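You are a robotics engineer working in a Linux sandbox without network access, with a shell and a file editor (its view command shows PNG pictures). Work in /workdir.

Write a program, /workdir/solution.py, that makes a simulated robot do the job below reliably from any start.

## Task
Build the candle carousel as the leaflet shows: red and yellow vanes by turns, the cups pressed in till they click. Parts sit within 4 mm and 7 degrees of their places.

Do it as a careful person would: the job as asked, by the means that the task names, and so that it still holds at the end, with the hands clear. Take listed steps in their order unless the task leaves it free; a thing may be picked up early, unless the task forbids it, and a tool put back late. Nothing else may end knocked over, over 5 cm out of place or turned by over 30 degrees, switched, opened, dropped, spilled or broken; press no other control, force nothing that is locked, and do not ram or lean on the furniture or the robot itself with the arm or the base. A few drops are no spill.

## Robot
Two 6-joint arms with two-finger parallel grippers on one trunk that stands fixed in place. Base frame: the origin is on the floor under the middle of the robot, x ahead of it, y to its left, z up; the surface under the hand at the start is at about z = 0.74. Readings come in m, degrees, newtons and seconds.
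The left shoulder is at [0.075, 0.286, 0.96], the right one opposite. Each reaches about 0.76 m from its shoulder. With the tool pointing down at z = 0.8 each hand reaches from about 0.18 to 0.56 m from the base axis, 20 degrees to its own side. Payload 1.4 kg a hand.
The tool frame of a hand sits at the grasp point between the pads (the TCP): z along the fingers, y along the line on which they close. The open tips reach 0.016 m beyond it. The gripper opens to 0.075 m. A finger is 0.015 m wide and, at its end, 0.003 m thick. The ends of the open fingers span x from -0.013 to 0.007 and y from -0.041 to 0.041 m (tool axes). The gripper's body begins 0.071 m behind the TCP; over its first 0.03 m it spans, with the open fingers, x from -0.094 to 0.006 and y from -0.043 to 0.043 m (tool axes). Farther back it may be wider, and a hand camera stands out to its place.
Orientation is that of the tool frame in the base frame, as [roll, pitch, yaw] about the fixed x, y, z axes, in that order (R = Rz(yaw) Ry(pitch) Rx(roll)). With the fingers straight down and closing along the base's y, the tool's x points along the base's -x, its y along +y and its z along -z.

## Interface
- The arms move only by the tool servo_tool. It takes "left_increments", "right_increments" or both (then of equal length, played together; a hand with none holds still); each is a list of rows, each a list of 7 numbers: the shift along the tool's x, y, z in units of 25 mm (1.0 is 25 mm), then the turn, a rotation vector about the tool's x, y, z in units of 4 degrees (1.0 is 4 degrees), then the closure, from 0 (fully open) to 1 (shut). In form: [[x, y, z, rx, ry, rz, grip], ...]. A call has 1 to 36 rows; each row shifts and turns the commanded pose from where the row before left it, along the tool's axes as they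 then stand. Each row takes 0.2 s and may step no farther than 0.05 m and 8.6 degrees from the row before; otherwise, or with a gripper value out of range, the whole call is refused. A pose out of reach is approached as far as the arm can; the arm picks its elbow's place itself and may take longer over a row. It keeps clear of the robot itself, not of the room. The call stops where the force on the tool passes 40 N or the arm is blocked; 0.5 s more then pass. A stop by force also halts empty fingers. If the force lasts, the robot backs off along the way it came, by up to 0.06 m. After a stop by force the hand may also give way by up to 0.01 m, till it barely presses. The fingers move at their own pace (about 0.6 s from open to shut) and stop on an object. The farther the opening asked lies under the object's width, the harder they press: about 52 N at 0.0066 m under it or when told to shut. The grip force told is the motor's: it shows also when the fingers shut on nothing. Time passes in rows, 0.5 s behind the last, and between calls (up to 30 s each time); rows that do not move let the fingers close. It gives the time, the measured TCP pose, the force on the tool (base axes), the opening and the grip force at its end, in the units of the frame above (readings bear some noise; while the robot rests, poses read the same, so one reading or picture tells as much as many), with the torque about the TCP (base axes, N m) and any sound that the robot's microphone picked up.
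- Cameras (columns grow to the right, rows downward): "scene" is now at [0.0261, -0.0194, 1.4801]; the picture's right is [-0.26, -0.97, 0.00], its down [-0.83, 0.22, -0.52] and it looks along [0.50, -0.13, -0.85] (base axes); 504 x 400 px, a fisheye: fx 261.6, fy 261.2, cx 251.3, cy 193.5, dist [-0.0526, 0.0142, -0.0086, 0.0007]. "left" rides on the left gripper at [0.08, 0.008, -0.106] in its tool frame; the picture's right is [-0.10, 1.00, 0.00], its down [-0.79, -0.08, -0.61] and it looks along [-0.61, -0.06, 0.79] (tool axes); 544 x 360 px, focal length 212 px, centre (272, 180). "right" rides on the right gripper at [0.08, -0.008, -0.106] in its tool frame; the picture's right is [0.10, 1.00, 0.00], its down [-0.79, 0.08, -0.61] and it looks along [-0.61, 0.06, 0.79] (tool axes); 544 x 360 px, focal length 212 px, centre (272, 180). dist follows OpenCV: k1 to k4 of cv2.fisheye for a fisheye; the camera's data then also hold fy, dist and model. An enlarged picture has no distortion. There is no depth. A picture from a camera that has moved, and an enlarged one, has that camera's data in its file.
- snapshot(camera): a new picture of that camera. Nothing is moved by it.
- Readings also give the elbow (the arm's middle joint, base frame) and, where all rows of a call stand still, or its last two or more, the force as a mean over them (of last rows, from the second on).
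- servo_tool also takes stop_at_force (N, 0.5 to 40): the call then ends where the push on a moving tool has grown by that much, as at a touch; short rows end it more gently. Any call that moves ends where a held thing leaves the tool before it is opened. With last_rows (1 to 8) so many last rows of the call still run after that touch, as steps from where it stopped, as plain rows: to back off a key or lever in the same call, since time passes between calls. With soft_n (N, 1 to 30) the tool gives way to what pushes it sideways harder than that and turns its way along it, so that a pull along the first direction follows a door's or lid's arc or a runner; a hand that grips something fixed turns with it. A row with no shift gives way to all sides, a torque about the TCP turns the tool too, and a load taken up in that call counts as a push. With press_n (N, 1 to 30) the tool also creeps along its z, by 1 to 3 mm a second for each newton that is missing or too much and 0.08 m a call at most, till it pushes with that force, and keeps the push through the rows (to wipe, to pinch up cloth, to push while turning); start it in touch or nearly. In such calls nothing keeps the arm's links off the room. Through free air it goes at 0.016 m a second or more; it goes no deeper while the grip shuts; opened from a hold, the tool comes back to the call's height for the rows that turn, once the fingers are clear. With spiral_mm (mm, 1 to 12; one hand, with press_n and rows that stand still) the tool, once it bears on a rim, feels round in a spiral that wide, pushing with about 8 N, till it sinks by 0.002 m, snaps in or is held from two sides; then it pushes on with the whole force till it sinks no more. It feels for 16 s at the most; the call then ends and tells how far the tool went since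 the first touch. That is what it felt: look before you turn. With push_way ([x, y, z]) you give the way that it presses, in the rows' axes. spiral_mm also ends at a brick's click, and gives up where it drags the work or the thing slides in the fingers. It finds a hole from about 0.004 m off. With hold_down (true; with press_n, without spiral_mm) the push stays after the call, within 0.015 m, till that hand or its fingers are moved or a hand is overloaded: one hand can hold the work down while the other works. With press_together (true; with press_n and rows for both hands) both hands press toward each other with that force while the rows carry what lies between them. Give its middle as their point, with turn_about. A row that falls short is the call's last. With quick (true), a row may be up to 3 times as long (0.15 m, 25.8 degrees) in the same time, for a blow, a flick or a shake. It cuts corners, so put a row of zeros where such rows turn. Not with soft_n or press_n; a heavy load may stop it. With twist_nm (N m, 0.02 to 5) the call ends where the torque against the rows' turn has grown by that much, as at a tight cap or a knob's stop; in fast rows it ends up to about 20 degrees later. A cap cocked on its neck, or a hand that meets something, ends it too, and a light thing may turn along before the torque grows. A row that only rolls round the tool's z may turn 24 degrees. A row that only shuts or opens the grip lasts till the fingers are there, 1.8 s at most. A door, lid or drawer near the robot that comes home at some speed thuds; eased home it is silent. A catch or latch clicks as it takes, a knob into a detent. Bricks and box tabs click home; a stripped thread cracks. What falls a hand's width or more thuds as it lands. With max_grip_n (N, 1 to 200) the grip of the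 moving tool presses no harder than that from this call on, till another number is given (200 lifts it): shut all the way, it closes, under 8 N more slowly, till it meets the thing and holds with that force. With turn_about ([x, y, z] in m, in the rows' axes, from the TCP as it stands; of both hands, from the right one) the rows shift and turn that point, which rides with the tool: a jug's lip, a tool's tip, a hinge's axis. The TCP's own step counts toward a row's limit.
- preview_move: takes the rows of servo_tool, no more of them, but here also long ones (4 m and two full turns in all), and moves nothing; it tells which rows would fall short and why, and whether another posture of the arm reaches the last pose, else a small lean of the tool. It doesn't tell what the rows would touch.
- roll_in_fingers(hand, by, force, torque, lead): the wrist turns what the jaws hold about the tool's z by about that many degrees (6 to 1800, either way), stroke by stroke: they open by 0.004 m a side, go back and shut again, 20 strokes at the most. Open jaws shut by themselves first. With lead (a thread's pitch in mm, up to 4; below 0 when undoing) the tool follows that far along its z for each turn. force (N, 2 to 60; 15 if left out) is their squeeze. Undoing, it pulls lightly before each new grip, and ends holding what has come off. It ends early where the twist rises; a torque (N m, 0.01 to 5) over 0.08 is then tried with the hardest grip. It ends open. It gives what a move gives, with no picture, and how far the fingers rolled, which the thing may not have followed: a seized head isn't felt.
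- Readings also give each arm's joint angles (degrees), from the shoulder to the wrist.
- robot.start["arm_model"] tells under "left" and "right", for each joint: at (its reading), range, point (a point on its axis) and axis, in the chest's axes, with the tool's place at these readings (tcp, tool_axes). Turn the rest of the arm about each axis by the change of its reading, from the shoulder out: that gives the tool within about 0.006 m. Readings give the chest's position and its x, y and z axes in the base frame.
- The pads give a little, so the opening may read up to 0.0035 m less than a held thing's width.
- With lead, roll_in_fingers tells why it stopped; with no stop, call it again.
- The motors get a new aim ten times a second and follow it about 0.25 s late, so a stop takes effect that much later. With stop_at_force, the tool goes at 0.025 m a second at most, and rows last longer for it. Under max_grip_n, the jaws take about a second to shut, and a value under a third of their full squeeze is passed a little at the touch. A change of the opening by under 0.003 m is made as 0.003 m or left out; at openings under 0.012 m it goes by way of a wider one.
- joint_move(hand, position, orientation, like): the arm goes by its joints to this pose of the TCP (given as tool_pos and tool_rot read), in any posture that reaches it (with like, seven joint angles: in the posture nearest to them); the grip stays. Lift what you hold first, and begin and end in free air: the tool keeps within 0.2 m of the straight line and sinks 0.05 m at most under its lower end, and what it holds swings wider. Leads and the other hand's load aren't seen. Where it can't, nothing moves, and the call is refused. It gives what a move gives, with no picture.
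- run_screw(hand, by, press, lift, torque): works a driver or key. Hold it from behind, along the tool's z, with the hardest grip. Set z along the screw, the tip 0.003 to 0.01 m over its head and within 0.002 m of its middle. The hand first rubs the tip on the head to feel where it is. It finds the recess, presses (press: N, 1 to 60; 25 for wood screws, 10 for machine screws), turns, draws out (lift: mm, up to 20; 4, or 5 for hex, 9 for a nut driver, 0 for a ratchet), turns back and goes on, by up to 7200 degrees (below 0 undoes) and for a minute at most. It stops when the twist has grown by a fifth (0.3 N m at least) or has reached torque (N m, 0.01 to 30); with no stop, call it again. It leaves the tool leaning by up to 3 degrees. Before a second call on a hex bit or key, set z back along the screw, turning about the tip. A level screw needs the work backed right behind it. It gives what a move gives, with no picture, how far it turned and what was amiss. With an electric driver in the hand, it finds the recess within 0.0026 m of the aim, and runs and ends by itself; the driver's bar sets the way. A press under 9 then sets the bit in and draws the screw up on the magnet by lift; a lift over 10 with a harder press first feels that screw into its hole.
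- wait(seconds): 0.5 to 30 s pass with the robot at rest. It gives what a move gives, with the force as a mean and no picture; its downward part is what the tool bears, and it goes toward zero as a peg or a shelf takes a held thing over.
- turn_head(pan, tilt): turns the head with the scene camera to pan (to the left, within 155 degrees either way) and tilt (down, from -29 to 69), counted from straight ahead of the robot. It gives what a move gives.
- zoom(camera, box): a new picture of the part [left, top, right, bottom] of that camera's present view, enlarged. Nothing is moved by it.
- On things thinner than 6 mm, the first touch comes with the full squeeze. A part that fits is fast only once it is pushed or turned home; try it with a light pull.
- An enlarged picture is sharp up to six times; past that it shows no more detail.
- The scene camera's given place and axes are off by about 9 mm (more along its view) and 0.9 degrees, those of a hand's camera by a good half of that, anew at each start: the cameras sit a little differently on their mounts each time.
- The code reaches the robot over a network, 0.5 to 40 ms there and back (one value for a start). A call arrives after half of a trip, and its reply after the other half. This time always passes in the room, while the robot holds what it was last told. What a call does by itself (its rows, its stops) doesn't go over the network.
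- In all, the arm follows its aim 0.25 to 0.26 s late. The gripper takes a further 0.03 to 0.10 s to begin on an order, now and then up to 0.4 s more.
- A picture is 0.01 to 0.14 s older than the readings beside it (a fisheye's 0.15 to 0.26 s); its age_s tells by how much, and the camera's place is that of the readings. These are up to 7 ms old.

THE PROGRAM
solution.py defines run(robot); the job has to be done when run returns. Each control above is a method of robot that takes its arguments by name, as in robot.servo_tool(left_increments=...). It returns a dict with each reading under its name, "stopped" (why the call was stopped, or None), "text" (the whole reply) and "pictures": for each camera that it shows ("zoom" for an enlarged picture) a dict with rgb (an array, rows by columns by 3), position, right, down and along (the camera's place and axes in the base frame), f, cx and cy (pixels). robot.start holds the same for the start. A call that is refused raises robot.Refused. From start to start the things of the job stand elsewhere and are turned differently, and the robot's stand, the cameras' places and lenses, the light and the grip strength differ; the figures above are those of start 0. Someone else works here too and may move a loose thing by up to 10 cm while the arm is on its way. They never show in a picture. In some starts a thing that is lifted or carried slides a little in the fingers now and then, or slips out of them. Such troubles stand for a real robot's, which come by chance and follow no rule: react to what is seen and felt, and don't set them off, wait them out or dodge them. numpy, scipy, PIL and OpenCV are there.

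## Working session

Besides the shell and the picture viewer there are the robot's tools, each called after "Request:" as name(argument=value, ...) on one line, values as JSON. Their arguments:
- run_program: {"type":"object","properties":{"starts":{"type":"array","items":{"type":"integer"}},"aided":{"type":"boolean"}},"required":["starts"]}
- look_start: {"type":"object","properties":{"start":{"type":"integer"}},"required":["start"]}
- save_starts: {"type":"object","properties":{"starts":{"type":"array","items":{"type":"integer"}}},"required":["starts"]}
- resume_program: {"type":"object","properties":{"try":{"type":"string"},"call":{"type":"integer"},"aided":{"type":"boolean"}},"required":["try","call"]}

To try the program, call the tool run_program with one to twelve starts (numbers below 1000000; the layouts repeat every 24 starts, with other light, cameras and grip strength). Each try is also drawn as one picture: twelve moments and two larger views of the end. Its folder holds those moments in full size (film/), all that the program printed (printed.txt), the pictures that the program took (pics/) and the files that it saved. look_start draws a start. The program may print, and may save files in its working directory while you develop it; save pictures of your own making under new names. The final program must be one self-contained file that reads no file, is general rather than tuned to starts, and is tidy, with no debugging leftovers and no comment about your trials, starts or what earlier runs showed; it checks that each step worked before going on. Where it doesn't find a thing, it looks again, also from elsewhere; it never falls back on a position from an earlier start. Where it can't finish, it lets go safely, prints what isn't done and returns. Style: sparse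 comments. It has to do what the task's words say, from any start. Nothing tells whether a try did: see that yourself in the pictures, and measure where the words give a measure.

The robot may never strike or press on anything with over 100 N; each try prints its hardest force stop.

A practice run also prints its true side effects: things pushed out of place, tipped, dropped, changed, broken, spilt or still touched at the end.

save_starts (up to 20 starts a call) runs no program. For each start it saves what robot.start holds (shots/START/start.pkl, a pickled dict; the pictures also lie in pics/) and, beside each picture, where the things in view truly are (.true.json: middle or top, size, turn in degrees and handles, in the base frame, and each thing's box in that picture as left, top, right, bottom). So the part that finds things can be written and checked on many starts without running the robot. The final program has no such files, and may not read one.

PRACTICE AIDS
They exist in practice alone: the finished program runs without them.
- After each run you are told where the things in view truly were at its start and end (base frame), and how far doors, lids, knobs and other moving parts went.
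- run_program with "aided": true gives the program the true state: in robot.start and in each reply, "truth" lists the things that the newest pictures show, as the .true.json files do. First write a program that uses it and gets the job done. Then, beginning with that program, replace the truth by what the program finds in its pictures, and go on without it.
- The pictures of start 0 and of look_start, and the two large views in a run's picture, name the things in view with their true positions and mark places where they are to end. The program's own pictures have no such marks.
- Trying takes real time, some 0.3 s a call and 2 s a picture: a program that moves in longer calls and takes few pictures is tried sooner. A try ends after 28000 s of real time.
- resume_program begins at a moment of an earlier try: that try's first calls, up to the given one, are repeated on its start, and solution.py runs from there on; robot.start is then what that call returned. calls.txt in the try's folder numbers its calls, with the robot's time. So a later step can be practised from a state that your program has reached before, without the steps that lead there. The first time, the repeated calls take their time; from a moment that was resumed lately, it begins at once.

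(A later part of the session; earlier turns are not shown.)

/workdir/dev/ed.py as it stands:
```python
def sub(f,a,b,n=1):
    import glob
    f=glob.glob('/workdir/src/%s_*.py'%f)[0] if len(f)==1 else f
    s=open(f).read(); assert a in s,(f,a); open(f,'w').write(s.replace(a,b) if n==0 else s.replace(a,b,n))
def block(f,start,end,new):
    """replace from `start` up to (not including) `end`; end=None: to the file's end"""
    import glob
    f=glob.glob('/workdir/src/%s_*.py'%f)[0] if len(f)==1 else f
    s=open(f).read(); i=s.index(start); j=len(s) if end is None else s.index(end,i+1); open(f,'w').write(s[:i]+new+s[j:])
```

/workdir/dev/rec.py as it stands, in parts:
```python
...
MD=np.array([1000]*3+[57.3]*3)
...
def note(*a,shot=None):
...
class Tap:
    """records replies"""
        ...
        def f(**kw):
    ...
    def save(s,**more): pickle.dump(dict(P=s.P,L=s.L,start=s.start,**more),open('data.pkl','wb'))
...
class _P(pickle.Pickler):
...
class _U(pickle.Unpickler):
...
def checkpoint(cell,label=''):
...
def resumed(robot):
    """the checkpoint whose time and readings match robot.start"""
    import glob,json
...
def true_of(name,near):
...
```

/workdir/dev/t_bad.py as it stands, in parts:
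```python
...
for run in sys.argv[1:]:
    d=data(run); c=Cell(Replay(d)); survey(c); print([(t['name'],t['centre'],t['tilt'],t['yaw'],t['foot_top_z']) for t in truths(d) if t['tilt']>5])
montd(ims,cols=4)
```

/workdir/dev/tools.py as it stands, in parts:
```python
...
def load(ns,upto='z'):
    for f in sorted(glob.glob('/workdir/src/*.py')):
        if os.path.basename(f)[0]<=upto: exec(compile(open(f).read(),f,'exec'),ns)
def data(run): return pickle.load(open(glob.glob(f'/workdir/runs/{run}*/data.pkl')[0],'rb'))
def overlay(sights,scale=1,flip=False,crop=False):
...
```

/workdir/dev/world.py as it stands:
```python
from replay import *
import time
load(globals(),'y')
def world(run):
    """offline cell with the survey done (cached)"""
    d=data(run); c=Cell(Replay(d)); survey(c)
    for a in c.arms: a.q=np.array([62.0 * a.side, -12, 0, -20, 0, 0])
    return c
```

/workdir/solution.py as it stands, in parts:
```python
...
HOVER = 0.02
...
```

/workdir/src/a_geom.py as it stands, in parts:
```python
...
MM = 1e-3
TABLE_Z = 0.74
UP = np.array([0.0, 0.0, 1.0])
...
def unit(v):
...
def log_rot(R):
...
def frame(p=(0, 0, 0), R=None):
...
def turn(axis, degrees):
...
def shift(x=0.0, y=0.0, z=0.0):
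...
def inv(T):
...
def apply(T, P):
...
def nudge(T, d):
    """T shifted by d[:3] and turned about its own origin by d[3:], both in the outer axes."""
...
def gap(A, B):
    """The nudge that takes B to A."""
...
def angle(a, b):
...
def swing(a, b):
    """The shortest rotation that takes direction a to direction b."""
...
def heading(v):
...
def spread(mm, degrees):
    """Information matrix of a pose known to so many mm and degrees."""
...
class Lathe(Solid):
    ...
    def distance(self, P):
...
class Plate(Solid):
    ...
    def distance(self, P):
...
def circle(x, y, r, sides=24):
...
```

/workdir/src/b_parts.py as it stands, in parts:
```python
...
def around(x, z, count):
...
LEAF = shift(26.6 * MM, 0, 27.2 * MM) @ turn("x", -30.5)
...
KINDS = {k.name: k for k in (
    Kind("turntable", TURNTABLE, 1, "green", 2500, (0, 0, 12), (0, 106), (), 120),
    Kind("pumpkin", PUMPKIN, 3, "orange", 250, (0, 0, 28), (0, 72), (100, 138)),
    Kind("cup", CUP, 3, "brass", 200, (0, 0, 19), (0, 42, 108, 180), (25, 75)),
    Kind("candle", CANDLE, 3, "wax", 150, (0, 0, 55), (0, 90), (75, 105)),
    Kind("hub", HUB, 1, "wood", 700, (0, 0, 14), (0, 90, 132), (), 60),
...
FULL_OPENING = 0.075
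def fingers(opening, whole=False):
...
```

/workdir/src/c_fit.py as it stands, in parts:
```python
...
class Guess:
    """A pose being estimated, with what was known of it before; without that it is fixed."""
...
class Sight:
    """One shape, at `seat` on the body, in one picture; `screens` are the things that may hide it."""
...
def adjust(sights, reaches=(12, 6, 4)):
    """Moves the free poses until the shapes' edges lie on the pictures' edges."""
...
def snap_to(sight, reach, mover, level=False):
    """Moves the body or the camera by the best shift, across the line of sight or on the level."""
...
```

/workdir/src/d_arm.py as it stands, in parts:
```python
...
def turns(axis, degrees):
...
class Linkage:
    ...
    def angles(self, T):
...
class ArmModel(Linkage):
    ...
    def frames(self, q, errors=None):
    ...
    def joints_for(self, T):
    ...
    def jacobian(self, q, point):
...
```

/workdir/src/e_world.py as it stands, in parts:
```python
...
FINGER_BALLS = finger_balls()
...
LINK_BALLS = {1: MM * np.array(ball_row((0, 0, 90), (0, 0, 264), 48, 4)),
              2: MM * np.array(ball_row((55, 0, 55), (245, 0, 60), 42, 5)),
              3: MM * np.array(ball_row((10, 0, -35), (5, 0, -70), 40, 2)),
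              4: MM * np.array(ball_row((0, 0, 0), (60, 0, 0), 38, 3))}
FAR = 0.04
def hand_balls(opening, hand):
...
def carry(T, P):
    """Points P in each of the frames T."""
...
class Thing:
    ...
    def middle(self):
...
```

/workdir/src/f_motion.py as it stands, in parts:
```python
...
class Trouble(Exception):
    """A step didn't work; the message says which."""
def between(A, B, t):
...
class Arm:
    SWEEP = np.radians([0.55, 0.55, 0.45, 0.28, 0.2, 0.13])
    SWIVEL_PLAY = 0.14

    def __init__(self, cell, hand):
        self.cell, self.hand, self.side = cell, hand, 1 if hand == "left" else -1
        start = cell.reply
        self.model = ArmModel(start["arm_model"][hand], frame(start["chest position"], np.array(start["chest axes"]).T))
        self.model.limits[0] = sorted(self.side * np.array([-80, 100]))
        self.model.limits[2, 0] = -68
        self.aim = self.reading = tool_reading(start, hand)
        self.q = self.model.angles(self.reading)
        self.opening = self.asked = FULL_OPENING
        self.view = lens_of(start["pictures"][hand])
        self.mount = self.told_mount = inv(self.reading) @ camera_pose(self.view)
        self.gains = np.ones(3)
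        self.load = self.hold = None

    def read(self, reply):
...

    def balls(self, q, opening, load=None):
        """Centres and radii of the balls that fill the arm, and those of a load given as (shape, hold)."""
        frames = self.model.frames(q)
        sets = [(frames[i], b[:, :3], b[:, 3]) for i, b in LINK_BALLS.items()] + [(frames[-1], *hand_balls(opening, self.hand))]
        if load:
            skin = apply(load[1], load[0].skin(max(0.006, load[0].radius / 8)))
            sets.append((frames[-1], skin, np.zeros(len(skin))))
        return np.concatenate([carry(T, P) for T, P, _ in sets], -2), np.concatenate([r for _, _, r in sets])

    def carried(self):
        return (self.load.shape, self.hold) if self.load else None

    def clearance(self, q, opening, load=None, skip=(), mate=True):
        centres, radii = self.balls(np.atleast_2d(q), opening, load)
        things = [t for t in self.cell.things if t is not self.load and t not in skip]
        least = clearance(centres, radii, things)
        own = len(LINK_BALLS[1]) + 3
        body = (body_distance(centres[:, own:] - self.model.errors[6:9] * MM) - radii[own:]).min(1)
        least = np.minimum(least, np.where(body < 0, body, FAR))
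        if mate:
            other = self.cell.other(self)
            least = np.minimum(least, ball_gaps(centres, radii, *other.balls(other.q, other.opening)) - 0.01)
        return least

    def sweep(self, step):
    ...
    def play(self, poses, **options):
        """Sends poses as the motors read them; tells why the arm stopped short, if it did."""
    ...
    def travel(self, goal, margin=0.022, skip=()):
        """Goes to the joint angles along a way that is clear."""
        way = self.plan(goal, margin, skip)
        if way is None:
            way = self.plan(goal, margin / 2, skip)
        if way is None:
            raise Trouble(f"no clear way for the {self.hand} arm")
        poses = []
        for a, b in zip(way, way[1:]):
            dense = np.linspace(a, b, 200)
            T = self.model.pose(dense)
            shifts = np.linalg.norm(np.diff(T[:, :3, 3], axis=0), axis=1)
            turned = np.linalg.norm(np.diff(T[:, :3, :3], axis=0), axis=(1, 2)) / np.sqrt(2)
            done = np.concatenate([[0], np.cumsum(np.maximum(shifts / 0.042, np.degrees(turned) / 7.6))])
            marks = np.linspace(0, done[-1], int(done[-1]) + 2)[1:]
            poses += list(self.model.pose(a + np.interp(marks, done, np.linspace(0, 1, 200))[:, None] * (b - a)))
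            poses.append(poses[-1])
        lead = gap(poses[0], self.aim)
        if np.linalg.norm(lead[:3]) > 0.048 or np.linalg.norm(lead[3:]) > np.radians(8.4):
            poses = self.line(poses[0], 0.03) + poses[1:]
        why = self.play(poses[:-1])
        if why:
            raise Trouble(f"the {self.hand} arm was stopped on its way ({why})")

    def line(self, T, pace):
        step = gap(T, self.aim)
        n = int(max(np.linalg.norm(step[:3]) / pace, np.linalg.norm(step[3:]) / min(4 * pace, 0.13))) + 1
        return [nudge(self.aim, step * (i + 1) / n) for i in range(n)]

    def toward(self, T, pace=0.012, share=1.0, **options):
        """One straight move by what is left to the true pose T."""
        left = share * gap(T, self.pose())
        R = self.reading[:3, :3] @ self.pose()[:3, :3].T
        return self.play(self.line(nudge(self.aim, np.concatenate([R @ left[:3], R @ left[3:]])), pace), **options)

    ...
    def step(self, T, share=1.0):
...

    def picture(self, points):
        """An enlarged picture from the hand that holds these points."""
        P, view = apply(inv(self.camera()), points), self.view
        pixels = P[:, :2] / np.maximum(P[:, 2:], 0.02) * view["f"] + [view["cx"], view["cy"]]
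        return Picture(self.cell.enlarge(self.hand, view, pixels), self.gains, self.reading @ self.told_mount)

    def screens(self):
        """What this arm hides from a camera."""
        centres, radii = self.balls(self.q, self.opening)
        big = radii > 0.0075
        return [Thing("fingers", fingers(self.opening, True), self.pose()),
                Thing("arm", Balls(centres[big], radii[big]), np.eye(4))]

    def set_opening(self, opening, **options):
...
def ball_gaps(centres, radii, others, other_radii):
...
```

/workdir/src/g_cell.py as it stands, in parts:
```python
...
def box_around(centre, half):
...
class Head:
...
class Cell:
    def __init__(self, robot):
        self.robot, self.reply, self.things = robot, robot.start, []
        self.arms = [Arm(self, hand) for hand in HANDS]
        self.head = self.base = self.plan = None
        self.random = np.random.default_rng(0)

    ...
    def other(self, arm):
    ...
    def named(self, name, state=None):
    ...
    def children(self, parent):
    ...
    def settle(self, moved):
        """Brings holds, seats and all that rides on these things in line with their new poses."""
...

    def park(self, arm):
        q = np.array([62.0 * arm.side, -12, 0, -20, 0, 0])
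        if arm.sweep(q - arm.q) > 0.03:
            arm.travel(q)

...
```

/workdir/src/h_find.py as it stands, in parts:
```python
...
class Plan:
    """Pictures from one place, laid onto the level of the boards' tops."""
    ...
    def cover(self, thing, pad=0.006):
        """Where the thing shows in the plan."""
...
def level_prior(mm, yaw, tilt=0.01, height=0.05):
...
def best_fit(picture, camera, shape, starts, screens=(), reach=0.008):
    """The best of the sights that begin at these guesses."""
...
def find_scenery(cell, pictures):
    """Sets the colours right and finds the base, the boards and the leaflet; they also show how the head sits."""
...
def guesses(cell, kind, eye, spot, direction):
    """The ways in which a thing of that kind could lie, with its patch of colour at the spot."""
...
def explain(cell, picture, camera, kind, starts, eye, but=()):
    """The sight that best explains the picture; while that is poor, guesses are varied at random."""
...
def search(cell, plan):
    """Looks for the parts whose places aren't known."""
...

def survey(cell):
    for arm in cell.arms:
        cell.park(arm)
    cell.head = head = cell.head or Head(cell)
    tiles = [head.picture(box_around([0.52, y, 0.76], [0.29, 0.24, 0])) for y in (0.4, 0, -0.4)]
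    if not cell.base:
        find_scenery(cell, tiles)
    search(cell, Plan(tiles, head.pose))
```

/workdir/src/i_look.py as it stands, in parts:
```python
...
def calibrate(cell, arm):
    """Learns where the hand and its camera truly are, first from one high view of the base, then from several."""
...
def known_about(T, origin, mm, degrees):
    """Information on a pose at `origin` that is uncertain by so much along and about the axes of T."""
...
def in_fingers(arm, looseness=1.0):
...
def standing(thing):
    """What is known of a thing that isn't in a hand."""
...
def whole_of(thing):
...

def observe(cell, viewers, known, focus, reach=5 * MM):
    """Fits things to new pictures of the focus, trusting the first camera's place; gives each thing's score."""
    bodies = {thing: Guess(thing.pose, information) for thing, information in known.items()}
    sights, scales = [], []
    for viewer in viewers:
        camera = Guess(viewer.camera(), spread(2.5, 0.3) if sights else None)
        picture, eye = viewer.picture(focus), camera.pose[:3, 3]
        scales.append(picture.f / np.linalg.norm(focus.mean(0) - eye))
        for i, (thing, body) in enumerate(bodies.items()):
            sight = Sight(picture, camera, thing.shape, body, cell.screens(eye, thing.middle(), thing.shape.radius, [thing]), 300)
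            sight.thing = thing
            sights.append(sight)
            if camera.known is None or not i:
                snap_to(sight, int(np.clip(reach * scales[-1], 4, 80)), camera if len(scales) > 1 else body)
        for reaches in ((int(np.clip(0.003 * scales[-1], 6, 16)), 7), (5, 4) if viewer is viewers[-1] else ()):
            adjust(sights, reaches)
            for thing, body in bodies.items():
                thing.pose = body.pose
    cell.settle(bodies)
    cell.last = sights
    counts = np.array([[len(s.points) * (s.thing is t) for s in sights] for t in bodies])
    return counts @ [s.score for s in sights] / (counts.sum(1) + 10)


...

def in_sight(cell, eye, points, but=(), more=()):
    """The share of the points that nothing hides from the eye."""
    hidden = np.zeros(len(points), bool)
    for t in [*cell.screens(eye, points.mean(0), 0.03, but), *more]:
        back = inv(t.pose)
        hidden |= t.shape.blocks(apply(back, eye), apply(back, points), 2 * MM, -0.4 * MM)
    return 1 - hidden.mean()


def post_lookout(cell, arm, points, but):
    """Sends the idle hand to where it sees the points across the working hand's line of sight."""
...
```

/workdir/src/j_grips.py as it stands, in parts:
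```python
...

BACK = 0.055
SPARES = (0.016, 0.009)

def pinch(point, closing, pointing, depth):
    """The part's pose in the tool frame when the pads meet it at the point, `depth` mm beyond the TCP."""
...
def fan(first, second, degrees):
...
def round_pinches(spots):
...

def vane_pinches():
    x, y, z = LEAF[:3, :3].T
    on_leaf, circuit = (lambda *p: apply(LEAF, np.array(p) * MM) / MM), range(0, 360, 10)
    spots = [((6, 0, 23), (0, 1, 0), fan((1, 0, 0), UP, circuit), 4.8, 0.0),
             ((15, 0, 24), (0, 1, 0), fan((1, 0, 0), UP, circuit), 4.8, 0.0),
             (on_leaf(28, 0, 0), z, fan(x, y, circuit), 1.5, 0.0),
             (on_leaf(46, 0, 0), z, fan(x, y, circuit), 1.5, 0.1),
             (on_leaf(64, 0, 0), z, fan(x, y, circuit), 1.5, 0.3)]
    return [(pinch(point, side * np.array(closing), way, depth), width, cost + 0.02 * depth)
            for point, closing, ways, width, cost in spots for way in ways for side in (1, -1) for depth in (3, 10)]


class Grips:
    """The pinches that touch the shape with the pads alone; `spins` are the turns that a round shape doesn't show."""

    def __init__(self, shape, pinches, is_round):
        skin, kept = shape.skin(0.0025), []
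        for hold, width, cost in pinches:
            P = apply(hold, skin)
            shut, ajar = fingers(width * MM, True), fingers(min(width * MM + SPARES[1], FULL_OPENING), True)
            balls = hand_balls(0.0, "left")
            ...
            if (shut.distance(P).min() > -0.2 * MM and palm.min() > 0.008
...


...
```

```bash
cd /workdir/dev && python3 - <<'E'
from ed import *
# ---- motion
sub('f','''    SWIVEL_PLAY = 0.14
''','''    SWIVEL_PLAY = 0.14
    STIFFNESS = np.radians([80, 80, 80, 10, 10, 10])
''')
sub('f','''        self.load = self.hold = None
''','''        self.load = self.hold = self.width = None
        self.free_lag = np.zeros(3)
''')
block('f','    def balls(','    def carried','''    def balls(self, q, opening, load=None, flare=0.0):
        """Centres and radii of the balls that fill the arm, and those of a load given as (shape, hold).
        `flare` makes room for the hand to lean by so many radians about the TCP."""
        frames, (hand, radii) = self.model.frames(q), hand_balls(opening, self.hand)
        radii = radii + flare * np.maximum(-hand.reshape(-1, len(radii), 3)[0, :, 2], 0)
        sets = [(frames[i], b[:, :3], b[:, 3]) for i, b in LINK_BALLS.items()] + [(frames[-1], hand, radii)]
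        if load:
            skin = apply(load[1], load[0].skin(max(0.006, load[0].radius / 8)))
            sets.append((frames[-1], skin, np.zeros(len(skin))))
        return np.concatenate([carry(T, P) for T, P, _ in sets], -2), np.concatenate([r for _, _, r in sets])

''')
sub('f','''skip=(), mate=True):
        centres, radii = self.balls(np.atleast_2d(q), opening, load)''','''skip=(), mate=True, flare=0.0):
        centres, radii = self.balls(np.atleast_2d(q), opening, load, flare)''')
sub('f','''            raise Trouble(f"the {self.hand} arm was stopped on its way ({why})")
''','''            raise Trouble(f"the {self.hand} arm was stopped on its way ({why})")
        self.free_lag = self.lag()

    def lag(self):
        return self.aim[:3, 3] - self.reading[:3, 3]

    def ease(self):
        """Takes the push off whatever the hand bears on."""
        self.play(self.line(shift(*(self.free_lag - self.lag())) @ self.aim, 0.012))
''')
block('f','    def toward(','    def picture','''    def step(self, T, point=np.zeros(3), share=1.0):
        """One straight move by what a point of the tool lacks to the true pose T; a slight turn is left out."""
        now = self.pose()
        left = gap(T @ frame(point), now @ frame(point))
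        left[3:] *= np.linalg.norm(left[3:]) > np.radians(0.8)
        R = share * self.reading[:3, :3] @ now[:3, :3].T
        goal = nudge(self.aim @ frame(point), np.concatenate([R @ left[:3], R @ left[3:]])) @ frame(-point)
        why = self.play(self.line(goal, 0.012))
        if not why and np.linalg.norm(self.lag() - self.free_lag) > 0.017:
            why = "it met something"
            self.ease()
        if why:
            raise Trouble(f"the {self.hand} hand was stopped ({why})")

    def reach(self, T, tolerance, axes=np.eye(3), tries=6, point=np.zeros(3)):
        """Closes in on the true pose T till a point of the tool is within so many mm along the axes."""
        for i in range(tries + 1):
            left = gap(T @ frame(point), self.pose() @ frame(point))
            if (np.abs(left[:3] @ axes) / MM < tolerance).all() and np.linalg.norm(left[3:]) < np.radians(1.2):
                return True
            if i < tries:
                self.step(T, point, 0.8 if i else 1.0)
        return False

    def glide(self, T, stride=0.02):
        """Goes straight to the true pose T, setting itself right after each stride."""
        start = self.pose()
        n = int(np.linalg.norm(T[:3, 3] - start[:3, 3]) / stride) + 1
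        for i in range(n):
            self.step(between(start, T, (i + 1) / n))

    def bear(self, rest, force):
        """Commands the joints so far beyond the aim `rest` that the load bears down with that force."""
        torques = self.model.jacobian(self.q, self.load.pose[:3, 3])[:3].T @ (-force * UP)
        goal = self.model.pose(self.model.angles(rest) + torques / self.STIFFNESS)
        return self.play(self.line(goal, 0.008))

''')
# ---- grips
block('j','def vane_pinches','class Grips','''def vane_pinches():
    x, y, z = LEAF[:3, :3].T
    on_leaf, circuit = (lambda *p: apply(LEAF, np.array(p) * MM) / MM), range(0, 360, 10)
    across, in_stem = (0, 1, 0), fan((1, 0, 0), UP, circuit)
    spots = [((4, 0, 24), across, in_stem, 4.8, (6, 11), 0.0), ((14, 0, 24), across, in_stem, 4.8, (6, 11), 0.0),
             ((8, 0, 27), across, in_stem, 4.8, (11,), 0.3),
             (on_leaf(28, 0, 0), z, fan(x, y, circuit), 1.5, (3, 10), 0.0),
             (on_leaf(46, 0, 0), z, fan(x, y, circuit), 1.5, (3, 10), 0.1),
             (on_leaf(64, 0, 0), z, fan(x, y, circuit), 1.5, (3,), 0.3)]
    return [(pinch(point, side * np.array(closing), way, depth), width, cost + 0.02 * depth)
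            for point, closing, ways, width, depths, cost in spots for way in ways for side in (1, -1) for depth in depths]


''')
block('j','class Grips',None,'''def touches_pads_alone(shape, hold, width):
    P, (balls, radii) = apply(hold, shape.skin(0.0025)), hand_balls(0.0, "left")
    palm = slice(2 * len(FINGER_BALLS), None)
    ajar = fingers(min(width + SPARES[1], FULL_OPENING), True)
    return (fingers(width, True).distance(P).min() > -0.2 * MM
            and (shape.distance(apply(inv(hold), balls[palm])) - radii[palm]).min() > 0.012
            and ajar.distance(P + np.array([0, 0.008, 0.016, 0.03])[:, None, None] * UP).min() > 0.0025)


class Grips:
    """Ways to hold a kind of part; `spins` are the turns about its axis that make no difference to them."""

    def __init__(self, kind, pinches):
        self.holds, self.widths, self.costs = (np.array(x) for x in zip(*pinches))
        self.spins = turns(2, np.arange(0, 360, 360 if kind.family == "vane" else 10))


@functools.lru_cache(None)
def grips_of(kind):
    spots = {"turntable": [(50, 10.4, 0), (72, 10.4, 0), (120, 10.2, 0.4)], "pumpkin": [(27, 16.3, 0)],
             "cup": [(28, 12, 0), (13.6, 19, 0.6)], "candle": [(62, 8, 0), (42, 8, 0.1), (20, 8, 0.3)],
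             "hub": [(28, 10.9, 0), (11, 29, 0.2)]}.get(kind.name)
    pinches = [(hold, width * MM, cost) for hold, width, cost in (round_pinches(spots) if spots else vane_pinches())]
    return Grips(kind, [p for p in pinches if touches_pads_alone(kind.shape, *p[:2])])


class Stance:
    """An arm's tool pose with a part held as `hold`; `opening` is how wide the fingers go to take it or let go."""

    def __init__(self, cost, arm, tool, hold, width, opening, grip=None, target=None):
        self.cost, self.arm, self.tool, self.hold, self.width, self.opening = cost, arm, tool, hold, width, opening
        self.grip, self.target = grip, target


def stance_costs(arm, tools, widths, rise, skip, flare, spares=SPARES):
    """What it costs to come to each tool pose along the fingers, and to go up from it by `rise`; and the opening."""
    ways = np.stack([tools, tools @ shift(z=-0.4 * BACK), tools @ shift(z=-BACK), shift(z=0.5 * rise) @ tools,
                     shift(z=rise) @ tools, shift(z=-0.004) @ tools])
    q = arm.model.joints_for(ways)
    room = arm.model.room(q).min(0)
    costs, openings = np.full(len(tools), np.inf), np.zeros(len(tools))
    for n, spare in enumerate(spares):
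        live = np.nonzero((room > 3) & (costs > 0.9))[0]
        wide, clear = np.minimum(widths + spare, FULL_OPENING), np.full(len(tools), FAR)
        for k in range(5):
            if len(live):
                found = arm.clearance(q[k, live], (wide if k < 3 else widths)[live], None, skip[k > 2], False, flare)
                clear[live] = np.minimum(clear[live], found)
                live = live[found > 0.5 * MM]
        cost = 0.004 / (clear[live] + 2 * MM) + 5 / room[live] + 0.4 * n
        better = live[cost < costs[live]]
        costs[live], openings[better] = np.minimum(costs[live], cost), wide[better]
    return costs, openings


def best_per_grip(arm, tools, grips, judge, most=900):
    """Of the tool poses given for each grip, the cheapest: (grip, which pose, cost, opening)."""
    room = arm.model.room(arm.model.joints_for(tools))
    rank = np.argsort(np.argsort(-room, axis=1), axis=1)
    i, j = np.nonzero(room > 3)
    order = np.argsort(rank[i, j] % 3 * 100 + rank[i, j], kind="stable")[:most]
    i, j = i[order], j[order]
    if not len(i):
        return []
    costs, openings = judge(tools[i, j], grips.widths[i], j)
    found = {i[k]: (i[k], j[k], costs[k] + grips.costs[i[k]], openings[k]) for k in np.argsort(-costs) if np.isfinite(costs[k])}
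    return sorted(found.values(), key=lambda f: f[2])


ASKEW = np.array([shift(z=0.008) @ turn((np.cos(a), 0, np.sin(a)), degrees) @ shift(z=-0.008)
                  for degrees in (11, 22) for a in np.arange(8) * np.pi / 4])


def takes(arm, thing):
    """Stances that take the thing; a vane that lies loose may be met askew, since the fingers turn it square."""
    grips, rise = grips_of(thing.kind), 0.03
    square = thing.pose @ grips.spins @ np.linalg.inv(grips.holds)[:, None]
    found = [Stance(cost, arm, square[i, j], inv(square[i, j]) @ thing.pose, grips.widths[i], opening, i, thing)
             for i, j, cost, opening in best_per_grip(
                 arm, square, grips, lambda tools, widths, _: stance_costs(arm, tools, widths, rise, [[thing]] * 2, 0.015))]
    if thing.kind.family == "vane" and not thing.holder and not any(s.cost < 1.2 for s in found):
        def judge(tools, widths, j):
            costs, openings = stance_costs(arm, tools, widths, rise, [[], [thing]], 0.015, (0.02, 0.028, 0.014))
            return costs + 0.4 * (1 + j // 8), openings

        found += [Stance(cost, arm, square[i, 0] @ ASKEW[j], grips.holds[i], grips.widths[i], opening, i, thing)
                  for i, j, cost, opening in best_per_grip(arm, square @ ASKEW, grips, judge, 2000)]
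    return found


def puts(arm, thing, grips, sockets):
    """Stances that fit the thing into one of the sockets; best where the hand's camera sees both peg and hole."""
    seats = np.array([s.pose() @ spin for s in sockets for spin in grips.spins])
    tools = seats @ np.linalg.inv(grips.holds)[:, None]

    def judge(tried, widths, j):
        costs, openings = stance_costs(arm, tried, widths, sockets[0].depth + HOVER, [[thing]] * 2, 0.05)
        rise = np.degrees(np.arcsin(unit((tried @ arm.mount)[:, :3, 3] - seats[j, :3, 3] - sockets[0].depth * UP)[:, 2]))
        return costs + 0.012 * np.maximum(np.abs(rise - 22) - 12, 0), openings

    return [Stance(cost, arm, tools[i, j], grips.holds[i], grips.widths[i], opening, i, sockets[j // len(grips.spins)])
            for i, j, cost, opening in best_per_grip(arm, tools, grips, judge, 1500)]


@functools.lru_cache(None)
def meeting_places(arm):
    """Tool poses in the free room between the arms, at which this one is well within its limits."""
    random = np.random.default_rng(0)
    T = np.tile(np.eye(4), (60000, 1, 1))
    T[:, :3, :3] = Rotation.from_quat(random.normal(size=(len(T), 4))).as_matrix()
    T[:, :3, 3] = random.uniform([0.22, -0.16, 0.86], [0.46, 0.16, 1.14], (len(T), 3))
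    T = T[arm.model.room(arm.model.joints_for(T)) > 14]
    return T[arm.model.room(arm.model.joints_for(T @ shift(z=-BACK))) > 6][:5000]


def hands_apart(giver, taker, across, widths):
    """The least gap between the hands while the taker, at `across` in the giver's frame, comes and the giver goes."""
    (mine, my_radii), (its, its_radii) = (hand_balls(np.array([w, w + SPARES[0]]), arm.hand)
                                          for arm, w in zip((giver, taker), widths))
    least = FAR
    for wide, back in ((0, 0), (1, 0), (1, 0.012), (1, 0.03), (1, BACK)):
        for a, b in ((mine[0], its[wide] - back * UP), (mine[wide] - back * UP, its[0])):
            least = min(least, (cdist(a, apply(across, b)) - my_radii[:, None] - its_radii).min())
            if least < 0.004:
                return least
    return least


def meet(thing, given, taken):
    """The cheapest place to hand the thing over, from the grip of one stance to that of the other: a stance for each."""
    giver, taker, best = given.arm, taken.arm, None
    for spin in grips_of(thing.kind).spins[::3]:
        across = given.hold @ spin @ inv(taken.hold)
        apart = hands_apart(giver, taker, across, (given.width, taken.width))
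        if apart < 0.004:
            continue
        places = meeting_places(giver)
        room = taker.model.room(taker.model.joints_for(places @ across))
        places = places[np.argsort(-room + 60 * places[:, 2, 3])[:min(16, int((room > 8).sum()))]]
        if not len(places):
            continue
        q = [arm.model.joints_for(np.stack([T, T @ shift(z=-BACK)])) for arm, T in ((giver, places), (taker, places @ across))]
        room = np.minimum(giver.model.room(q[0]), taker.model.room(q[1])).min(0)
        for k in np.nonzero(room > 6)[0]:
            clear = min(giver.clearance(q[0][:, k], given.width, (thing.shape, given.hold), [thing], False).min(),
                        taker.clearance(q[1][:, k], taken.width, None, [thing], False).min())
            cost = 0.003 / apart + 0.004 / max(clear, MM) + 5 / room[k]
            if clear > 0.02 and (best is None or cost < best[0].cost):
                (a, r), (b, s) = giver.balls(q[0][0, k], given.width), taker.balls(q[1][:, k], taken.width)
                palms = r > 0.0135
                if ball_gaps(b[:, s[:b.shape[1]] > 0.0135], s[s > 0.0135], a[palms[:len(a)]], r[palms]).min() > 0.035:
                    best = [Stance(cost, s.arm, T, inv(T) @ places[k] @ given.hold, s.width, min(s.width + SPARES[0], FULL_OPENING))
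                            for s, T in ((given, places[k]), (taken, places[k] @ across))]
                    break
    return best


HANDOVER_COST = 0.5


def best_route(cell, things, sockets):
    """The cheapest way to bring one of the things to a socket: (cost, first stance, meeting or None, last stance)."""
    thing, grips = things[0], grips_of(things[0].kind)
    ends = {arm: puts(arm, thing, grips, sockets) for arm in cell.arms}
    holder = next((arm for arm in cell.arms if arm.load is thing), None)
    if holder:
        starts = [Stance(0.0, holder, holder.pose(), holder.hold, holder.width, None, 0, thing)]
        ends[holder] = puts(holder, thing, Grips(thing.kind, [(holder.hold, holder.width, 0.0)]), sockets)
    else:
        starts = [s for t in things for arm in cell.arms for s in takes(arm, t)]
    routes = [(s.cost + e.cost, s, None, e) for s in starts for e in ends[s.arm] if e.grip == s.grip]
    best = min(routes, key=lambda r: r[0], default=(np.inf,))
    pairs = sorted(((s.cost + e.cost + HANDOVER_COST, s, e) for s in starts for e in ends[cell.other(s.arm)]), key=lambda p: p[0])
    pairs = pairs[:20] + [pairs[i] for i in np.unique(np.geomspace(20, len(pairs) - 1, 250).astype(int))] if len(pairs) > 21 else pairs
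    for cost, start, end in pairs:
        if cost + 0.55 < best[0]:
            meeting = meet(start.target, start, end)
            if meeting and cost + meeting[0].cost < best[0]:
                best = (cost + meeting[0].cost, start, meeting, end)
    return best
''')
sub('j','BACK = 0.055\n','BACK, HOVER = 0.055, 0.02\n')
E
cat > ../src/k_moves.py <<'E'


# ---------------------------------------------------------------- taking, handing over, fitting

class Socket:
    def __init__(self, parent, seat, depth):
        self.parent, self.seat, self.depth = parent, seat, depth * MM

    def pose(self):
        return self.parent.pose @ self.seat

    def rim(self):
        """Points on the part and the parent around where they meet."""
        return apply(self.pose(), np.vstack([box_around([0, 0, self.depth + z], [0.005, 0.005, 0.001]) for z in (0.003, 0.01)]))

    def misfit(self, thing):
        """How far the thing is beside and above its seat in mm, and how far it is turned from it in degrees."""
        T = inv(self.pose()) @ thing.pose
        turned = np.degrees(np.linalg.norm(log_rot(T[:3, :3]))) if thing.kind.family == "vane" else angle(T[:3, 2], UP)
        return np.hypot(*T[:2, 3]) / MM, T[2, 3] / MM, turned


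SOCKETS = {"turntable": ("base", [shift(z=26 * MM)], 72), "pumpkin": ("turntable", around(41, 0.8, 3), 11.2),
           "cup": ("base", around(96.1, 9.3, 3), 10.7), "candle": ("cup", [shift(z=18.6 * MM)], 16),
           "hub": ("turntable", [shift(z=175.2 * MM)], 16), "vane": ("hub", around(20.6, 2.4, 6), 14.2)}


def go(cell, arm, T):
    """Takes the hand to the pose, with the other one out of the way."""
    if not cell.other(arm).load:
        cell.park(cell.other(arm))
    arm.travel(arm.model.joints_for(T))


def come_to(arm, tool):
    """From BACK before the pose, puts the open fingers round the part."""
    arm.reach(tool @ shift(z=-0.042), (2, 1.5, 4), tool[:3, :3], 3)
    arm.glide(tool, 0.016)
    arm.reach(tool, (1.2, 1.2, 1.5), tool[:3, :3], 4)
    note("at grasp", gap(tool, arm.pose()) * MD)  #D


def close_on(stance, thing):
    arm = stance.arm
    arm.set_opening(0, max_grip_n=45 if thing.name == "cup" else 25)
    note("closed", thing.name, arm.opening / MM, stance.width / MM, arm.squeeze)  #D
    if arm.opening < stance.width - 0.007:
        raise Trouble(f"the fingers missed the {thing.name}")
    arm.load, arm.hold, arm.width = thing, stance.hold, stance.width
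    thing.state, thing.parent, thing.socket, thing.holder = "held", None, None, None


def let_go(arm, opening):
    arm.load = None
    arm.set_opening(opening)
    arm.glide(arm.pose() @ shift(z=-BACK), 0.02)


def take(cell, stance):
    arm, thing = stance.arm, stance.target
    arm.asked, planned = stance.opening, thing.pose
    go(cell, arm, stance.tool @ shift(z=-BACK))
    look_closer(cell, arm, thing)
    if np.linalg.norm(thing.middle() - apply(planned, thing.shape.centre)) > 0.012 or angle(thing.pose[:3, 2], planned[:3, 2]) > 8:
        return
    tool = thing.pose @ inv(planned) @ stance.tool
    come_to(arm, tool)
    lying = inv(tool) @ thing.pose
    close_on(stance, thing)
    arm.glide(shift(z=0.03) @ arm.pose(), 0.012)
    look_at_load(cell, arm, lying)


def hand_over(cell, giving, taking):
    giver, taker, thing = giving.arm, taking.arm, giving.arm.load
    go(cell, giver, giving.tool)
    taker.asked = taking.opening
    go(cell, taker, thing.pose @ inv(taking.hold) @ shift(z=-BACK))
    if observe(cell, [taker, giver], {thing: spread(2.5, 3)}, whole_of(thing))[0] < 0.35:
        raise Trouble(f"the {thing.name} isn't where it should be in the fingers")
    come_to(taker, thing.pose @ inv(taking.hold))
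    close_on(taking, thing)
    let_go(giver, giving.opening)
    cell.park(giver)
    look_at_load(cell, taker)


def above(arm, socket, height):
    """The tool pose at which the load is so high above its seat."""
    seat, part = socket.pose() @ shift(z=height), arm.load.pose
    if arm.load.kind.family != "vane":
        seat = frame(seat[:3, 3], swing(part[:3, 2], seat[:3, 2]) @ part[:3, :3])
    return seat @ inv(arm.hold)


def sight_socket(cell, arm, lookout, socket, looseness=1.0):
    thing, parent = arm.load, socket.parent
    focus = np.vstack([whole_of(thing), apply(socket.pose(), box_around([0, 0, socket.depth], [0.05, 0.05, 0.02]))])
    scores = observe(cell, [arm, lookout], {parent: standing(parent), thing: in_fingers(arm, looseness)}, focus)
    note("misfit", *socket.misfit(thing))  #D
    if min(scores) < 0.3:
        raise Trouble(f"the {(thing if scores[0] > scores[1] else parent).name} doesn't show where it should")


def line_up(arm, socket, gap_mm, tolerance):
    """Brings the load's foot so far over the socket's rim."""
    seated = arm.model.joints_for(above(arm, socket, 0))
    if arm.model.room(seated) < 1 or arm.clearance(seated, arm.width, mate=False)[0] < 0.5 * MM:
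        raise Trouble(f"the {arm.load.name} can't be fitted as it is held")
    done = arm.reach(above(arm, socket, socket.depth + gap_mm * MM), (tolerance, tolerance, 1.5), point=arm.hold[:3, 3])
    note("over", done, *socket.misfit(arm.load))  #D


def enter(arm, socket):
    """Lowers the load's foot lightly past the rim; tells whether it went in."""
    for sunk in (2, 5, 5):
        arm.step(above(arm, socket, socket.depth - sunk * MM), arm.hold[:3, 3])
        note("enter", *socket.misfit(arm.load), "F", arm.force, "lag", (arm.lag() - arm.free_lag) / MM)  #D
        if socket.misfit(arm.load)[1] < socket.depth / MM - 3.5:
            return True
    return False


def drive_home(arm, socket):
    """Lowers the load to its seat and pushes; a cup, till it clicks."""
    thing = arm.load
    arm.play(arm.line(shift(z=-socket.misfit(thing)[1] * MM - MM) @ arm.aim, 0.005))
    note("down", *socket.misfit(thing), "F", arm.force, "lag", (arm.lag() - arm.free_lag) / MM)  #D
    rest = arm.aim
    for force in (6, 12, 18, 24, 30) if thing.name == "cup" else (3,):
        arm.bear(rest, force)
        note("bear", force, *socket.misfit(thing), "F", arm.force)  #D
        if "click" in arm.cell.reply["text"]:
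            break
    arm.play(arm.line(rest, 0.012))
    note("rest", *socket.misfit(thing), "F", arm.force, "lag", (arm.lag() - arm.free_lag) / MM)  #D


def sits(thing, socket):
    beside, high, turned = socket.misfit(thing)
    return beside < 2.5 and abs(high) < 2.5 and turned < 6


def fit(cell, stance):
    arm, socket, thing = stance.arm, stance.target, stance.arm.load
    go(cell, arm, shift(z=socket.depth + HOVER) @ stance.tool)
    line_up(arm, socket, 14, 2)
    lookout = post_lookout(cell, arm, socket.rim(), [thing, socket.parent])
    sight_socket(cell, arm, lookout, socket)
    line_up(arm, socket, 9, 1.2)
    for _ in range(4):
        line_up(arm, socket, 5, 0.8)
        sight_socket(cell, arm, lookout, socket, 0.5)
        line_up(arm, socket, 2, 0.5)
        if enter(arm, socket):
            drive_home(arm, socket)
            sight_socket(cell, arm, lookout, socket)
            if sits(thing, socket):
                break
        arm.ease()
        arm.glide(shift(z=socket.depth + 0.009 - socket.misfit(thing)[1] * MM) @ arm.pose(), 0.012)
    else:
        raise Trouble(f"the {thing.name} doesn't go into its place")
    thing.state, thing.parent, thing.socket = "set", socket.parent, socket
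    let_go(arm, stance.opening)
    scores = observe(cell, [arm, lookout], {socket.parent: standing(socket.parent), thing: spread(2, 3)}, whole_of(thing))
    note("final", *socket.misfit(thing), true_of(thing.name, thing.middle()))  #D
    if scores[1] < 0.3 or not sits(thing, socket):
        cell.things.remove(thing)
        raise Trouble(f"the {thing.name} didn't stay in its place")
    T = inv(socket.pose()) @ thing.pose
    thing.seat = socket.seat @ turn("z", heading(T[:, 0]))
    thing.pose = socket.parent.pose @ thing.seat
E
cat > ../src/l_job.py <<'E'


# ---------------------------------------------------------------- the job

def free_sockets(cell, kind):
    """The empty places for that kind; red and yellow vanes go by turns."""
    parent_name, seats, depth = SOCKETS[kind.family]
    taken = [t for t in cell.named(kind.family, "set")]
    sockets = []
    for parent in cell.named(parent_name):
        for i, seat in enumerate(seats):
            here = [t for t in taken if t.parent is parent]
            slots = [int(np.argmin([np.abs(t.socket.seat - s).max() for s in seats])) for t in here]
            by_turns = kind.family != "vane" or all((i - k) % 2 == (t.kind is not kind) for k, t in zip(slots, here))
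            if parent.state in ("set", "scenery") and i not in slots and by_turns:
                sockets.append(Socket(parent, seat, depth))
    return sockets


def advance(cell, kind):
    """Does the next thing toward fitting a part of that kind."""
    things = cell.named(kind.name, "held") or cell.named(kind.name, "loose")
    if not things:
        raise Trouble(f"no {kind.name} is to be seen")
    route = best_route(cell, things, free_sockets(cell, kind))
    if route[0] == np.inf:
        raise Trouble(f"there is no way to bring the {kind.name} to its place")
    cost, start, meeting, end = route
    note("ROUTE", kind.name, cost, start.arm.hand, start.cost, inv(start.hold)[:3, 3] / MM, "meet" if meeting else "", end.arm.hand, end.cost, inv(end.hold)[:3, 3] / MM, "lean", angle(start.tool[:3, 2], -UP), angle(end.tool[:3, 2], -UP))  #D
    if things[0].state == "loose":
        take(cell, start)
    elif meeting:
        hand_over(cell, *meeting)
    else:
        fit(cell, end)
        review(cell)


def recover(cell):
    """Backs the hands off, finds out what they still hold, and looks at the table afresh."""
    for arm in cell.arms:
        if arm.load:
            arm.ease()
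            arm.play(arm.line(shift(z=0.03) @ arm.aim, 0.01))
            try:
                look_at_load(cell, arm)
            except Trouble:
                cell.things.remove(arm.load)
                arm.load = None
        if not arm.load and not cell.parked(arm):
            arm.set_opening(arm.opening + SPARES[1])
            arm.play(arm.line(arm.aim @ shift(z=-0.03), 0.01))
    review(cell)


def build(cell):
    for kind in KINDS.values():
        troubles = 0
        while len(cell.named(kind.name, "set")) < kind.count and troubles < 4:
            try:
                checkpoint(cell, kind.name)  #D
                advance(cell, kind)
            except Trouble as trouble:
                print(trouble)
                note("TROUBLE", trouble)  #D
                troubles += 1
                recover(cell)
        if troubles >= 4:
            return
E
python3 - <<'E'
from ed import *
block('g','    def park(','    def screens','''    def parked(self, arm):
        return arm.sweep(arm.rest - arm.q) < 0.03

    def park(self, arm):
        if not self.parked(arm):
            arm.travel(arm.rest)

''')
sub('f','''        self.opening = self.asked = FULL_OPENING
''','''        self.rest = np.array([62.0 * self.side, -12, 0, -20, 0, 0])
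        self.opening = self.asked = FULL_OPENING
''')
block('h','def survey(',None,'''def refit(cell, picture, thing, known, yaws=(0,)):
    """Fits a part of the carousel, with what is stuck in it, starting from each of the turns; gives the sights."""
    camera, tried = Guess(cell.head.camera()), []
    parts = [(thing, np.eye(4))] + [(t, t.seat) for t in cell.children(thing) if t.kind.count > 1]
    for yaw in yaws:
        body = Guess(thing.pose @ turn("z", yaw), known)
        sights = []
        for part, seat in parts:
            screens = cell.screens(camera.pose[:3, 3], part.middle(), part.shape.radius, [p for p, _ in parts] if yaw else [part])
            sights.append(Sight(picture, camera, part.shape, body, screens, 300 if part is thing else 110, seat))
        if thing is cell.base:
            snap_to(sights[0], 40, body, level=True)
        adjust(sights, (9, 5, 4))
        tried.append(sights)
    best = max(tried, key=lambda sights: sum(s.gain for s in sights))
    thing.pose = best[0].body.pose
    cell.settle([thing])
    return best


def follow_carousel(cell):
    """Finds where the base now stands, and how the turntable and the hub are turned."""
    base = cell.base
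    picture = cell.head.picture(np.vstack([apply(base.pose, np.c_[circle(0, 0, 0.135), np.full(24, z)])
                                           for z in (0, 0.23 if cell.named("hub", "set") else 0.05)]))
    base.pose = frame([*base.pose[:2, 3], TABLE_Z]) @ turn("z", heading(base.pose[:, 0]))
    for thing in cell.things:
        if thing.state == "set":
            thing.seat = thing.socket.seat @ turn("z", heading((inv(thing.socket.seat) @ thing.seat)[:, 0]))
    cell.settle([base])
    sights = refit(cell, picture, base, level_prior(10, 4))
    for rotor in cell.named("turntable", "set") + cell.named("hub", "set"):
        sights += refit(cell, picture, rotor, spread([1, 1, 0.5], [0.3, 0.3, 8]), (0, -10, 10, -20, 20))
    note("carousel", np.array([s.score for s in sights]), base.pose[:2, 3], [round(heading(t.pose[:, 0]), 1) for t in cell.things if t.name in ("base", "turntable", "hub") and t.state != "loose"], shot=sights)  #D


def review(cell):
    """With idle hands out of the way, looks over the table; loose things whose place has changed are sought anew."""
    for arm in cell.arms:
        if not arm.load:
            cell.park(arm)
    head = cell.head = cell.head or Head(cell)
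    tiles = [head.picture(box_around([0.52, y, 0.76], [0.29, 0.24, 0])) for y in (0.4, 0, -0.4)]
    if cell.base:
        follow_carousel(cell)
    else:
        find_scenery(cell, tiles)
    plan = Plan(tiles, head.pose)
    look = np.uint8(cv2.blur(plan.rgb, (3, 3)).clip(0, 255))
    if cell.look is not None:
        changed = cv2.absdiff(look, cell.look).max(-1) > 22
        for thing in [t for t in cell.things if t.state == "loose"]:
            if changed[plan.cover(thing, 0.002)].mean() > 0.12:
                note("changed", thing.name, changed[plan.cover(thing, 0.002)].mean())  #D
                cell.things.remove(thing)
    cell.look = look
    search(cell, plan)
''')
sub('g','self.base = self.plan = None','self.base = self.look = None')
block('i','def observe(','def in_sight','''def observe(cell, viewers, known, focus):
    """Fits things to new pictures of the focus, trusting the first camera's place; gives each thing's score."""
    pictures = [viewer.picture(focus) for viewer in viewers]
    keep("observe", cell, viewers, known, focus, pictures)  #D
    before = [t.pose for t in known]  #D
    tried = []
    for reach in (0, 5 * MM, 12 * MM):
        if not tried or min(s.score for s in tried[-1] if len(s.points) > 20 or s is tried[-1][0]) < 0.58:
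            tried.append(fit_together(cell, viewers, pictures, known, reach))
    sights = max(tried, key=lambda sights: sum(s.gain for s in sights))
    for thing, sight in zip(known, sights):
        thing.pose = sight.body.pose
    cell.settle(known)
    counts, scores = np.array([(len(s.points), s.score) for s in sights]).T.reshape(2, len(viewers), -1)
    note("observe", [t.name for t in known], scores, tried.index(sights), *[gap(t.pose, b) * MD for t, b in zip(known, before)], "cam", gap(sights[-1].camera.pose, sights[-1].camera.prior) * MD, shot=sights)  #D
    return (counts * scores).sum(0) / (counts.sum(0) + 10)


def fit_together(cell, viewers, pictures, known, reach):
    """Sights of each thing in each picture, fitted after a search for shifts of up to `reach`."""
    bodies = {thing: Guess(thing.pose, information) for thing, information in known.items()}
    sights = []
    for viewer, picture in zip(viewers, pictures):
        camera = Guess(viewer.camera(), spread(2, 0.3) if sights else None)
        eye = camera.pose[:3, 3]
        for i, (thing, body) in enumerate(bodies.items()):
            screens = cell.screens(eye, thing.middle(), thing.shape.radius, [thing])
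            sights.append(Sight(picture, camera, thing.shape, body, screens, 300))
            if reach:
                pixels = reach * picture.f / np.linalg.norm(thing.middle() - eye)
                snap_to(sights[-1], int(np.clip(pixels, 4, 80)), body if camera.known is None or i else camera)
    adjust(sights, (12, 8, 5, 4))
    return sights


def look_closer(cell, arm, thing):
    """Finds from the hand how a loose thing truly lies."""
    picture, camera, eye = arm.picture(whole_of(thing)), Guess(arm.camera()), cell.head.camera()[:3, 3]
    keep("closer", cell, arm, thing, picture)  #D
    starts = [Guess(thing.pose, standing(thing), 0.12, thing.holder)]
    sight = best_fit(picture, camera, thing.shape, starts, cell.screens(camera.pose[:3, 3], thing.middle(), thing.shape.radius, [thing]))
    if sight.score < 0.6:
        others = guesses(cell, thing.kind, eye, apply(thing.pose, thing.kind.spot), heading(thing.pose[:, 0]))
        sight = max(sight, explain(cell, picture, camera, thing.kind, others, eye, [thing]), key=lambda s: s.gain)
    note("closer", thing.name, sight.score, gap(sight.body.pose, thing.pose) * MD, shot=[sight])  #D
    if sight.score < 0.4:
        cell.things.remove(thing)
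        raise Trouble(f"the {thing.name} isn't where it was")
    thing.pose, thing.holder = sight.body.pose, sight.body.holder


def look_at_load(cell, arm, *other_holds):
    """Finds how the thing lies in the fingers."""
    thing, tool, camera = arm.load, arm.pose(), Guess(arm.camera())
    picture = arm.picture(whole_of(thing))
    keep("load", cell, arm, other_holds, picture)  #D
    screens, sights = cell.screens(camera.pose[:3, 3], tool[:3, 3], 0.01, [thing]), []
    for holds in ([arm.hold, *other_holds], [turn("y", tilt) @ arm.hold for tilt in (-12, 12, -28, 28, -50, 50)]):
        if not sights or sights[0].score < 0.6:
            starts = [Guess(tool @ T, known_about(tool, (tool @ T)[:3, 3], (4, 1, 4), (4, 8, 4))) for T in holds]
            sights.append(best_fit(picture, camera, thing.shape, starts, screens, 0.008))
    sight = max(sights, key=lambda s: s.gain)
    note("load", sight.score, gap(inv(tool) @ sight.body.pose, arm.hold) * MD, arm.opening / MM, shot=[sight])  #D
    if sight.score < 0.35 or arm.opening < arm.width - 0.007:
        raise Trouble(f"the {thing.name} isn't in the fingers")
    thing.pose = sight.body.pose
    cell.settle([thing])


''')
E
cat >> rec.py <<'E'
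def keep(what,*things):
    if not TAP: return
    saved=[(p,p.rgb) for t in things for p in (t if isinstance(t,list) else [t]) if isinstance(p,Picture)]; c=things[0]; look,rep=c.look,c.reply; c.look=None; c.reply={k:v for k,v in rep.items() if k!='pictures'}
    for p,rgb in saved: p.rgb=rgb.astype(np.float16)
    _P(open('k%04d_%s.pkl'%(TAP[0].n,what),'wb')).dump(things); c.look,c.reply=look,rep
    for p,rgb in saved: p.rgb=rgb
def kept(path):
    things=_U(open(path,'rb')).load()
    for t in things:
        for p in (t if isinstance(t,list) else [t]):
            if isinstance(p,Picture): p.rgb=p.rgb.astype(np.float32)
    return things
E
sed -i 's/^def checkpoint(cell,label=..):/def checkpoint(cell,label=""):\n    if not TAP: return\n    cell.call("wait",seconds=.5); cell.reply={k:v for k,v in cell.reply.items() if k!="pictures"}/' rec.py
cat > x_main.py <<'E'
def run(robot):
    robot=Tap(robot); c=resumed(robot); t0=time.process_time()
    try:
        if not c:
            c=Cell(robot); review(c)
            for a in c.arms: calibrate(c,a)
        build(c)
        print({k:len(c.named(k,'set')) for k in KINDS},'cpu %d'%(time.process_time()-t0))
    finally: robot.save()
E
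sed -i 's/survey(c)/review(c)/' world.py t_find.py t_bad.py
python3 - <<'E'
s=open('/workdir/dev/tools.py').read()
s=s.replace("exec(compile(open(f).read(),f,'exec'),ns)","exec(compile(open(f).read(),f,'exec'),ns)\n    exec(compile(open('/workdir/dev/rec.py').read(),'rec.py','exec'),ns)")
open('/workdir/dev/tools.py','w').write(s)
E
cat > t_route.py <<'E'
from world import *
for run in sys.argv[1:]:
    c=world(run); print(run)
    for kind in KINDS.values():
        for n in range(kind.count):
            t0=time.time(); r=best_route(c,c.named(kind.name,'loose'),free_sockets(c,kind))
            if r[0]==np.inf: print('  ',kind.name,'NONE',[[len(takes(a,t)) for a in c.arms] for t in c.named(kind.name,'loose')],'%.1fs'%(time.time()-t0)); break
            cost,s,m,e=r; t=s.target; so=e.target
            print('  %s %.1f: %s %.1f%s -> %s %s %.1f h%d lean %d %.1fs'%(kind.name,cost,s.arm.hand,s.cost,'H' if t.holder else '','meet %.1f'%m[0].cost if m else '',e.arm.hand,e.cost,heading(so.pose()[:3,3]-c.base.pose[:3,3]+1e-9)%360,angle(e.tool[:3,2],-UP),time.time()-t0))
            t.state,t.parent,t.socket,t.seat,t.holder='set',so.parent,so,so.seat,None; t.pose=so.pose()
E
python3 t_route.py 013_start2 013_start8
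```

```text
013_start2
  turntable 1.3: right 0.4 ->  right 1.0 h27 lean 59 0.8s
  pumpkin 1.3: right 0.5 ->  right 0.8 h288 lean 49 1.2s
  pumpkin 1.3: left 0.6 ->  left 0.8 h48 lean 50 1.1s
  pumpkin 1.4: left 0.6 ->  left 0.8 h168 lean 39 0.6s
  cup 1.2: left 0.5 ->  left 0.7 h48 lean 29 1.8s
  cup 1.3: left 0.6 ->  left 0.7 h168 lean 30 1.0s
  cup 1.5: left 0.7H ->  left 0.8 h288 lean 39 0.7s
  candle 0.5: left 0.2H ->  left 0.3 h48 lean 39 2.8s
  candle 0.6: left 0.2H ->  left 0.3 h168 lean 39 2.2s
  candle 0.6: left 0.3H ->  left 0.3 h288 lean 39 1.3s
  hub 2.3: right 1.6 ->  right 0.7 h27 lean 39 1.3s
  red vane 1.0: right 0.7H ->  right 0.3 h348 lean 61 1.6s
  red vane 2.5: left 1.1H -> meet 0.4 right 0.5 h228 lean 80 1.5s
   red vane NONE [[13, 0]] 0.4s
  yellow vane 2.0: right 1.0 ->  right 1.0 h48 lean 39 1.0s
  yellow vane 2.3: left 1.3H ->  left 1.0 h288 lean 40 0.3s
  yellow vane 2.7: right 1.5 -> meet 0.4 left 0.3 h168 lean 63 0.2s
013_start8
  turntable 1.3: right 0.7 ->  right 0.6 h75 lean 49 0.3s
  pumpkin 1.2: right 0.5 ->  right 0.8 h180 lean 49 1.1s
  pumpkin 1.4: left 0.6 ->  left 0.8 h60 lean 50 0.6s
  pumpkin 1.5: right 0.7H ->  right 0.8 h300 lean 49 0.3s
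  cup 1.2: left 0.5 ->  left 0.7 h60 lean 30 1.3s
  cup 1.3: left 0.6 ->  left 0.7 h180 lean 50 1.0s
  cup 2.0: right 1.3 ->  right 0.7 h300 lean 49 0.3s
  candle 0.5: left 0.2H ->  left 0.3 h60 lean 39 2.4s
  candle 0.5: left 0.2H ->  left 0.3 h180 lean 40 2.0s
  candle 0.7: left 0.3H ->  left 0.4 h300 lean 59 0.8s
  hub 2.4: right 1.6 ->  right 0.8 h76 lean 29 0.8s
  red vane 2.1: left 1.0 ->  left 1.1 h300 lean 40 0.5s
  red vane 2.8: left 1.2H -> meet 0.5 right 0.7 h180 lean 75 0.5s
  red vane 4.3: right 2.3 ->  right 2.0 h60 lean 59 0.3s
  yellow vane 2.7: right 1.5 ->  right 1.2 h240 lean 39 0.8s
  yellow vane 3.5: left 1.2H ->  left 2.3 h0 lean 39 0.9s
   yellow vane NONE [[0, 0]] 0.9s
```

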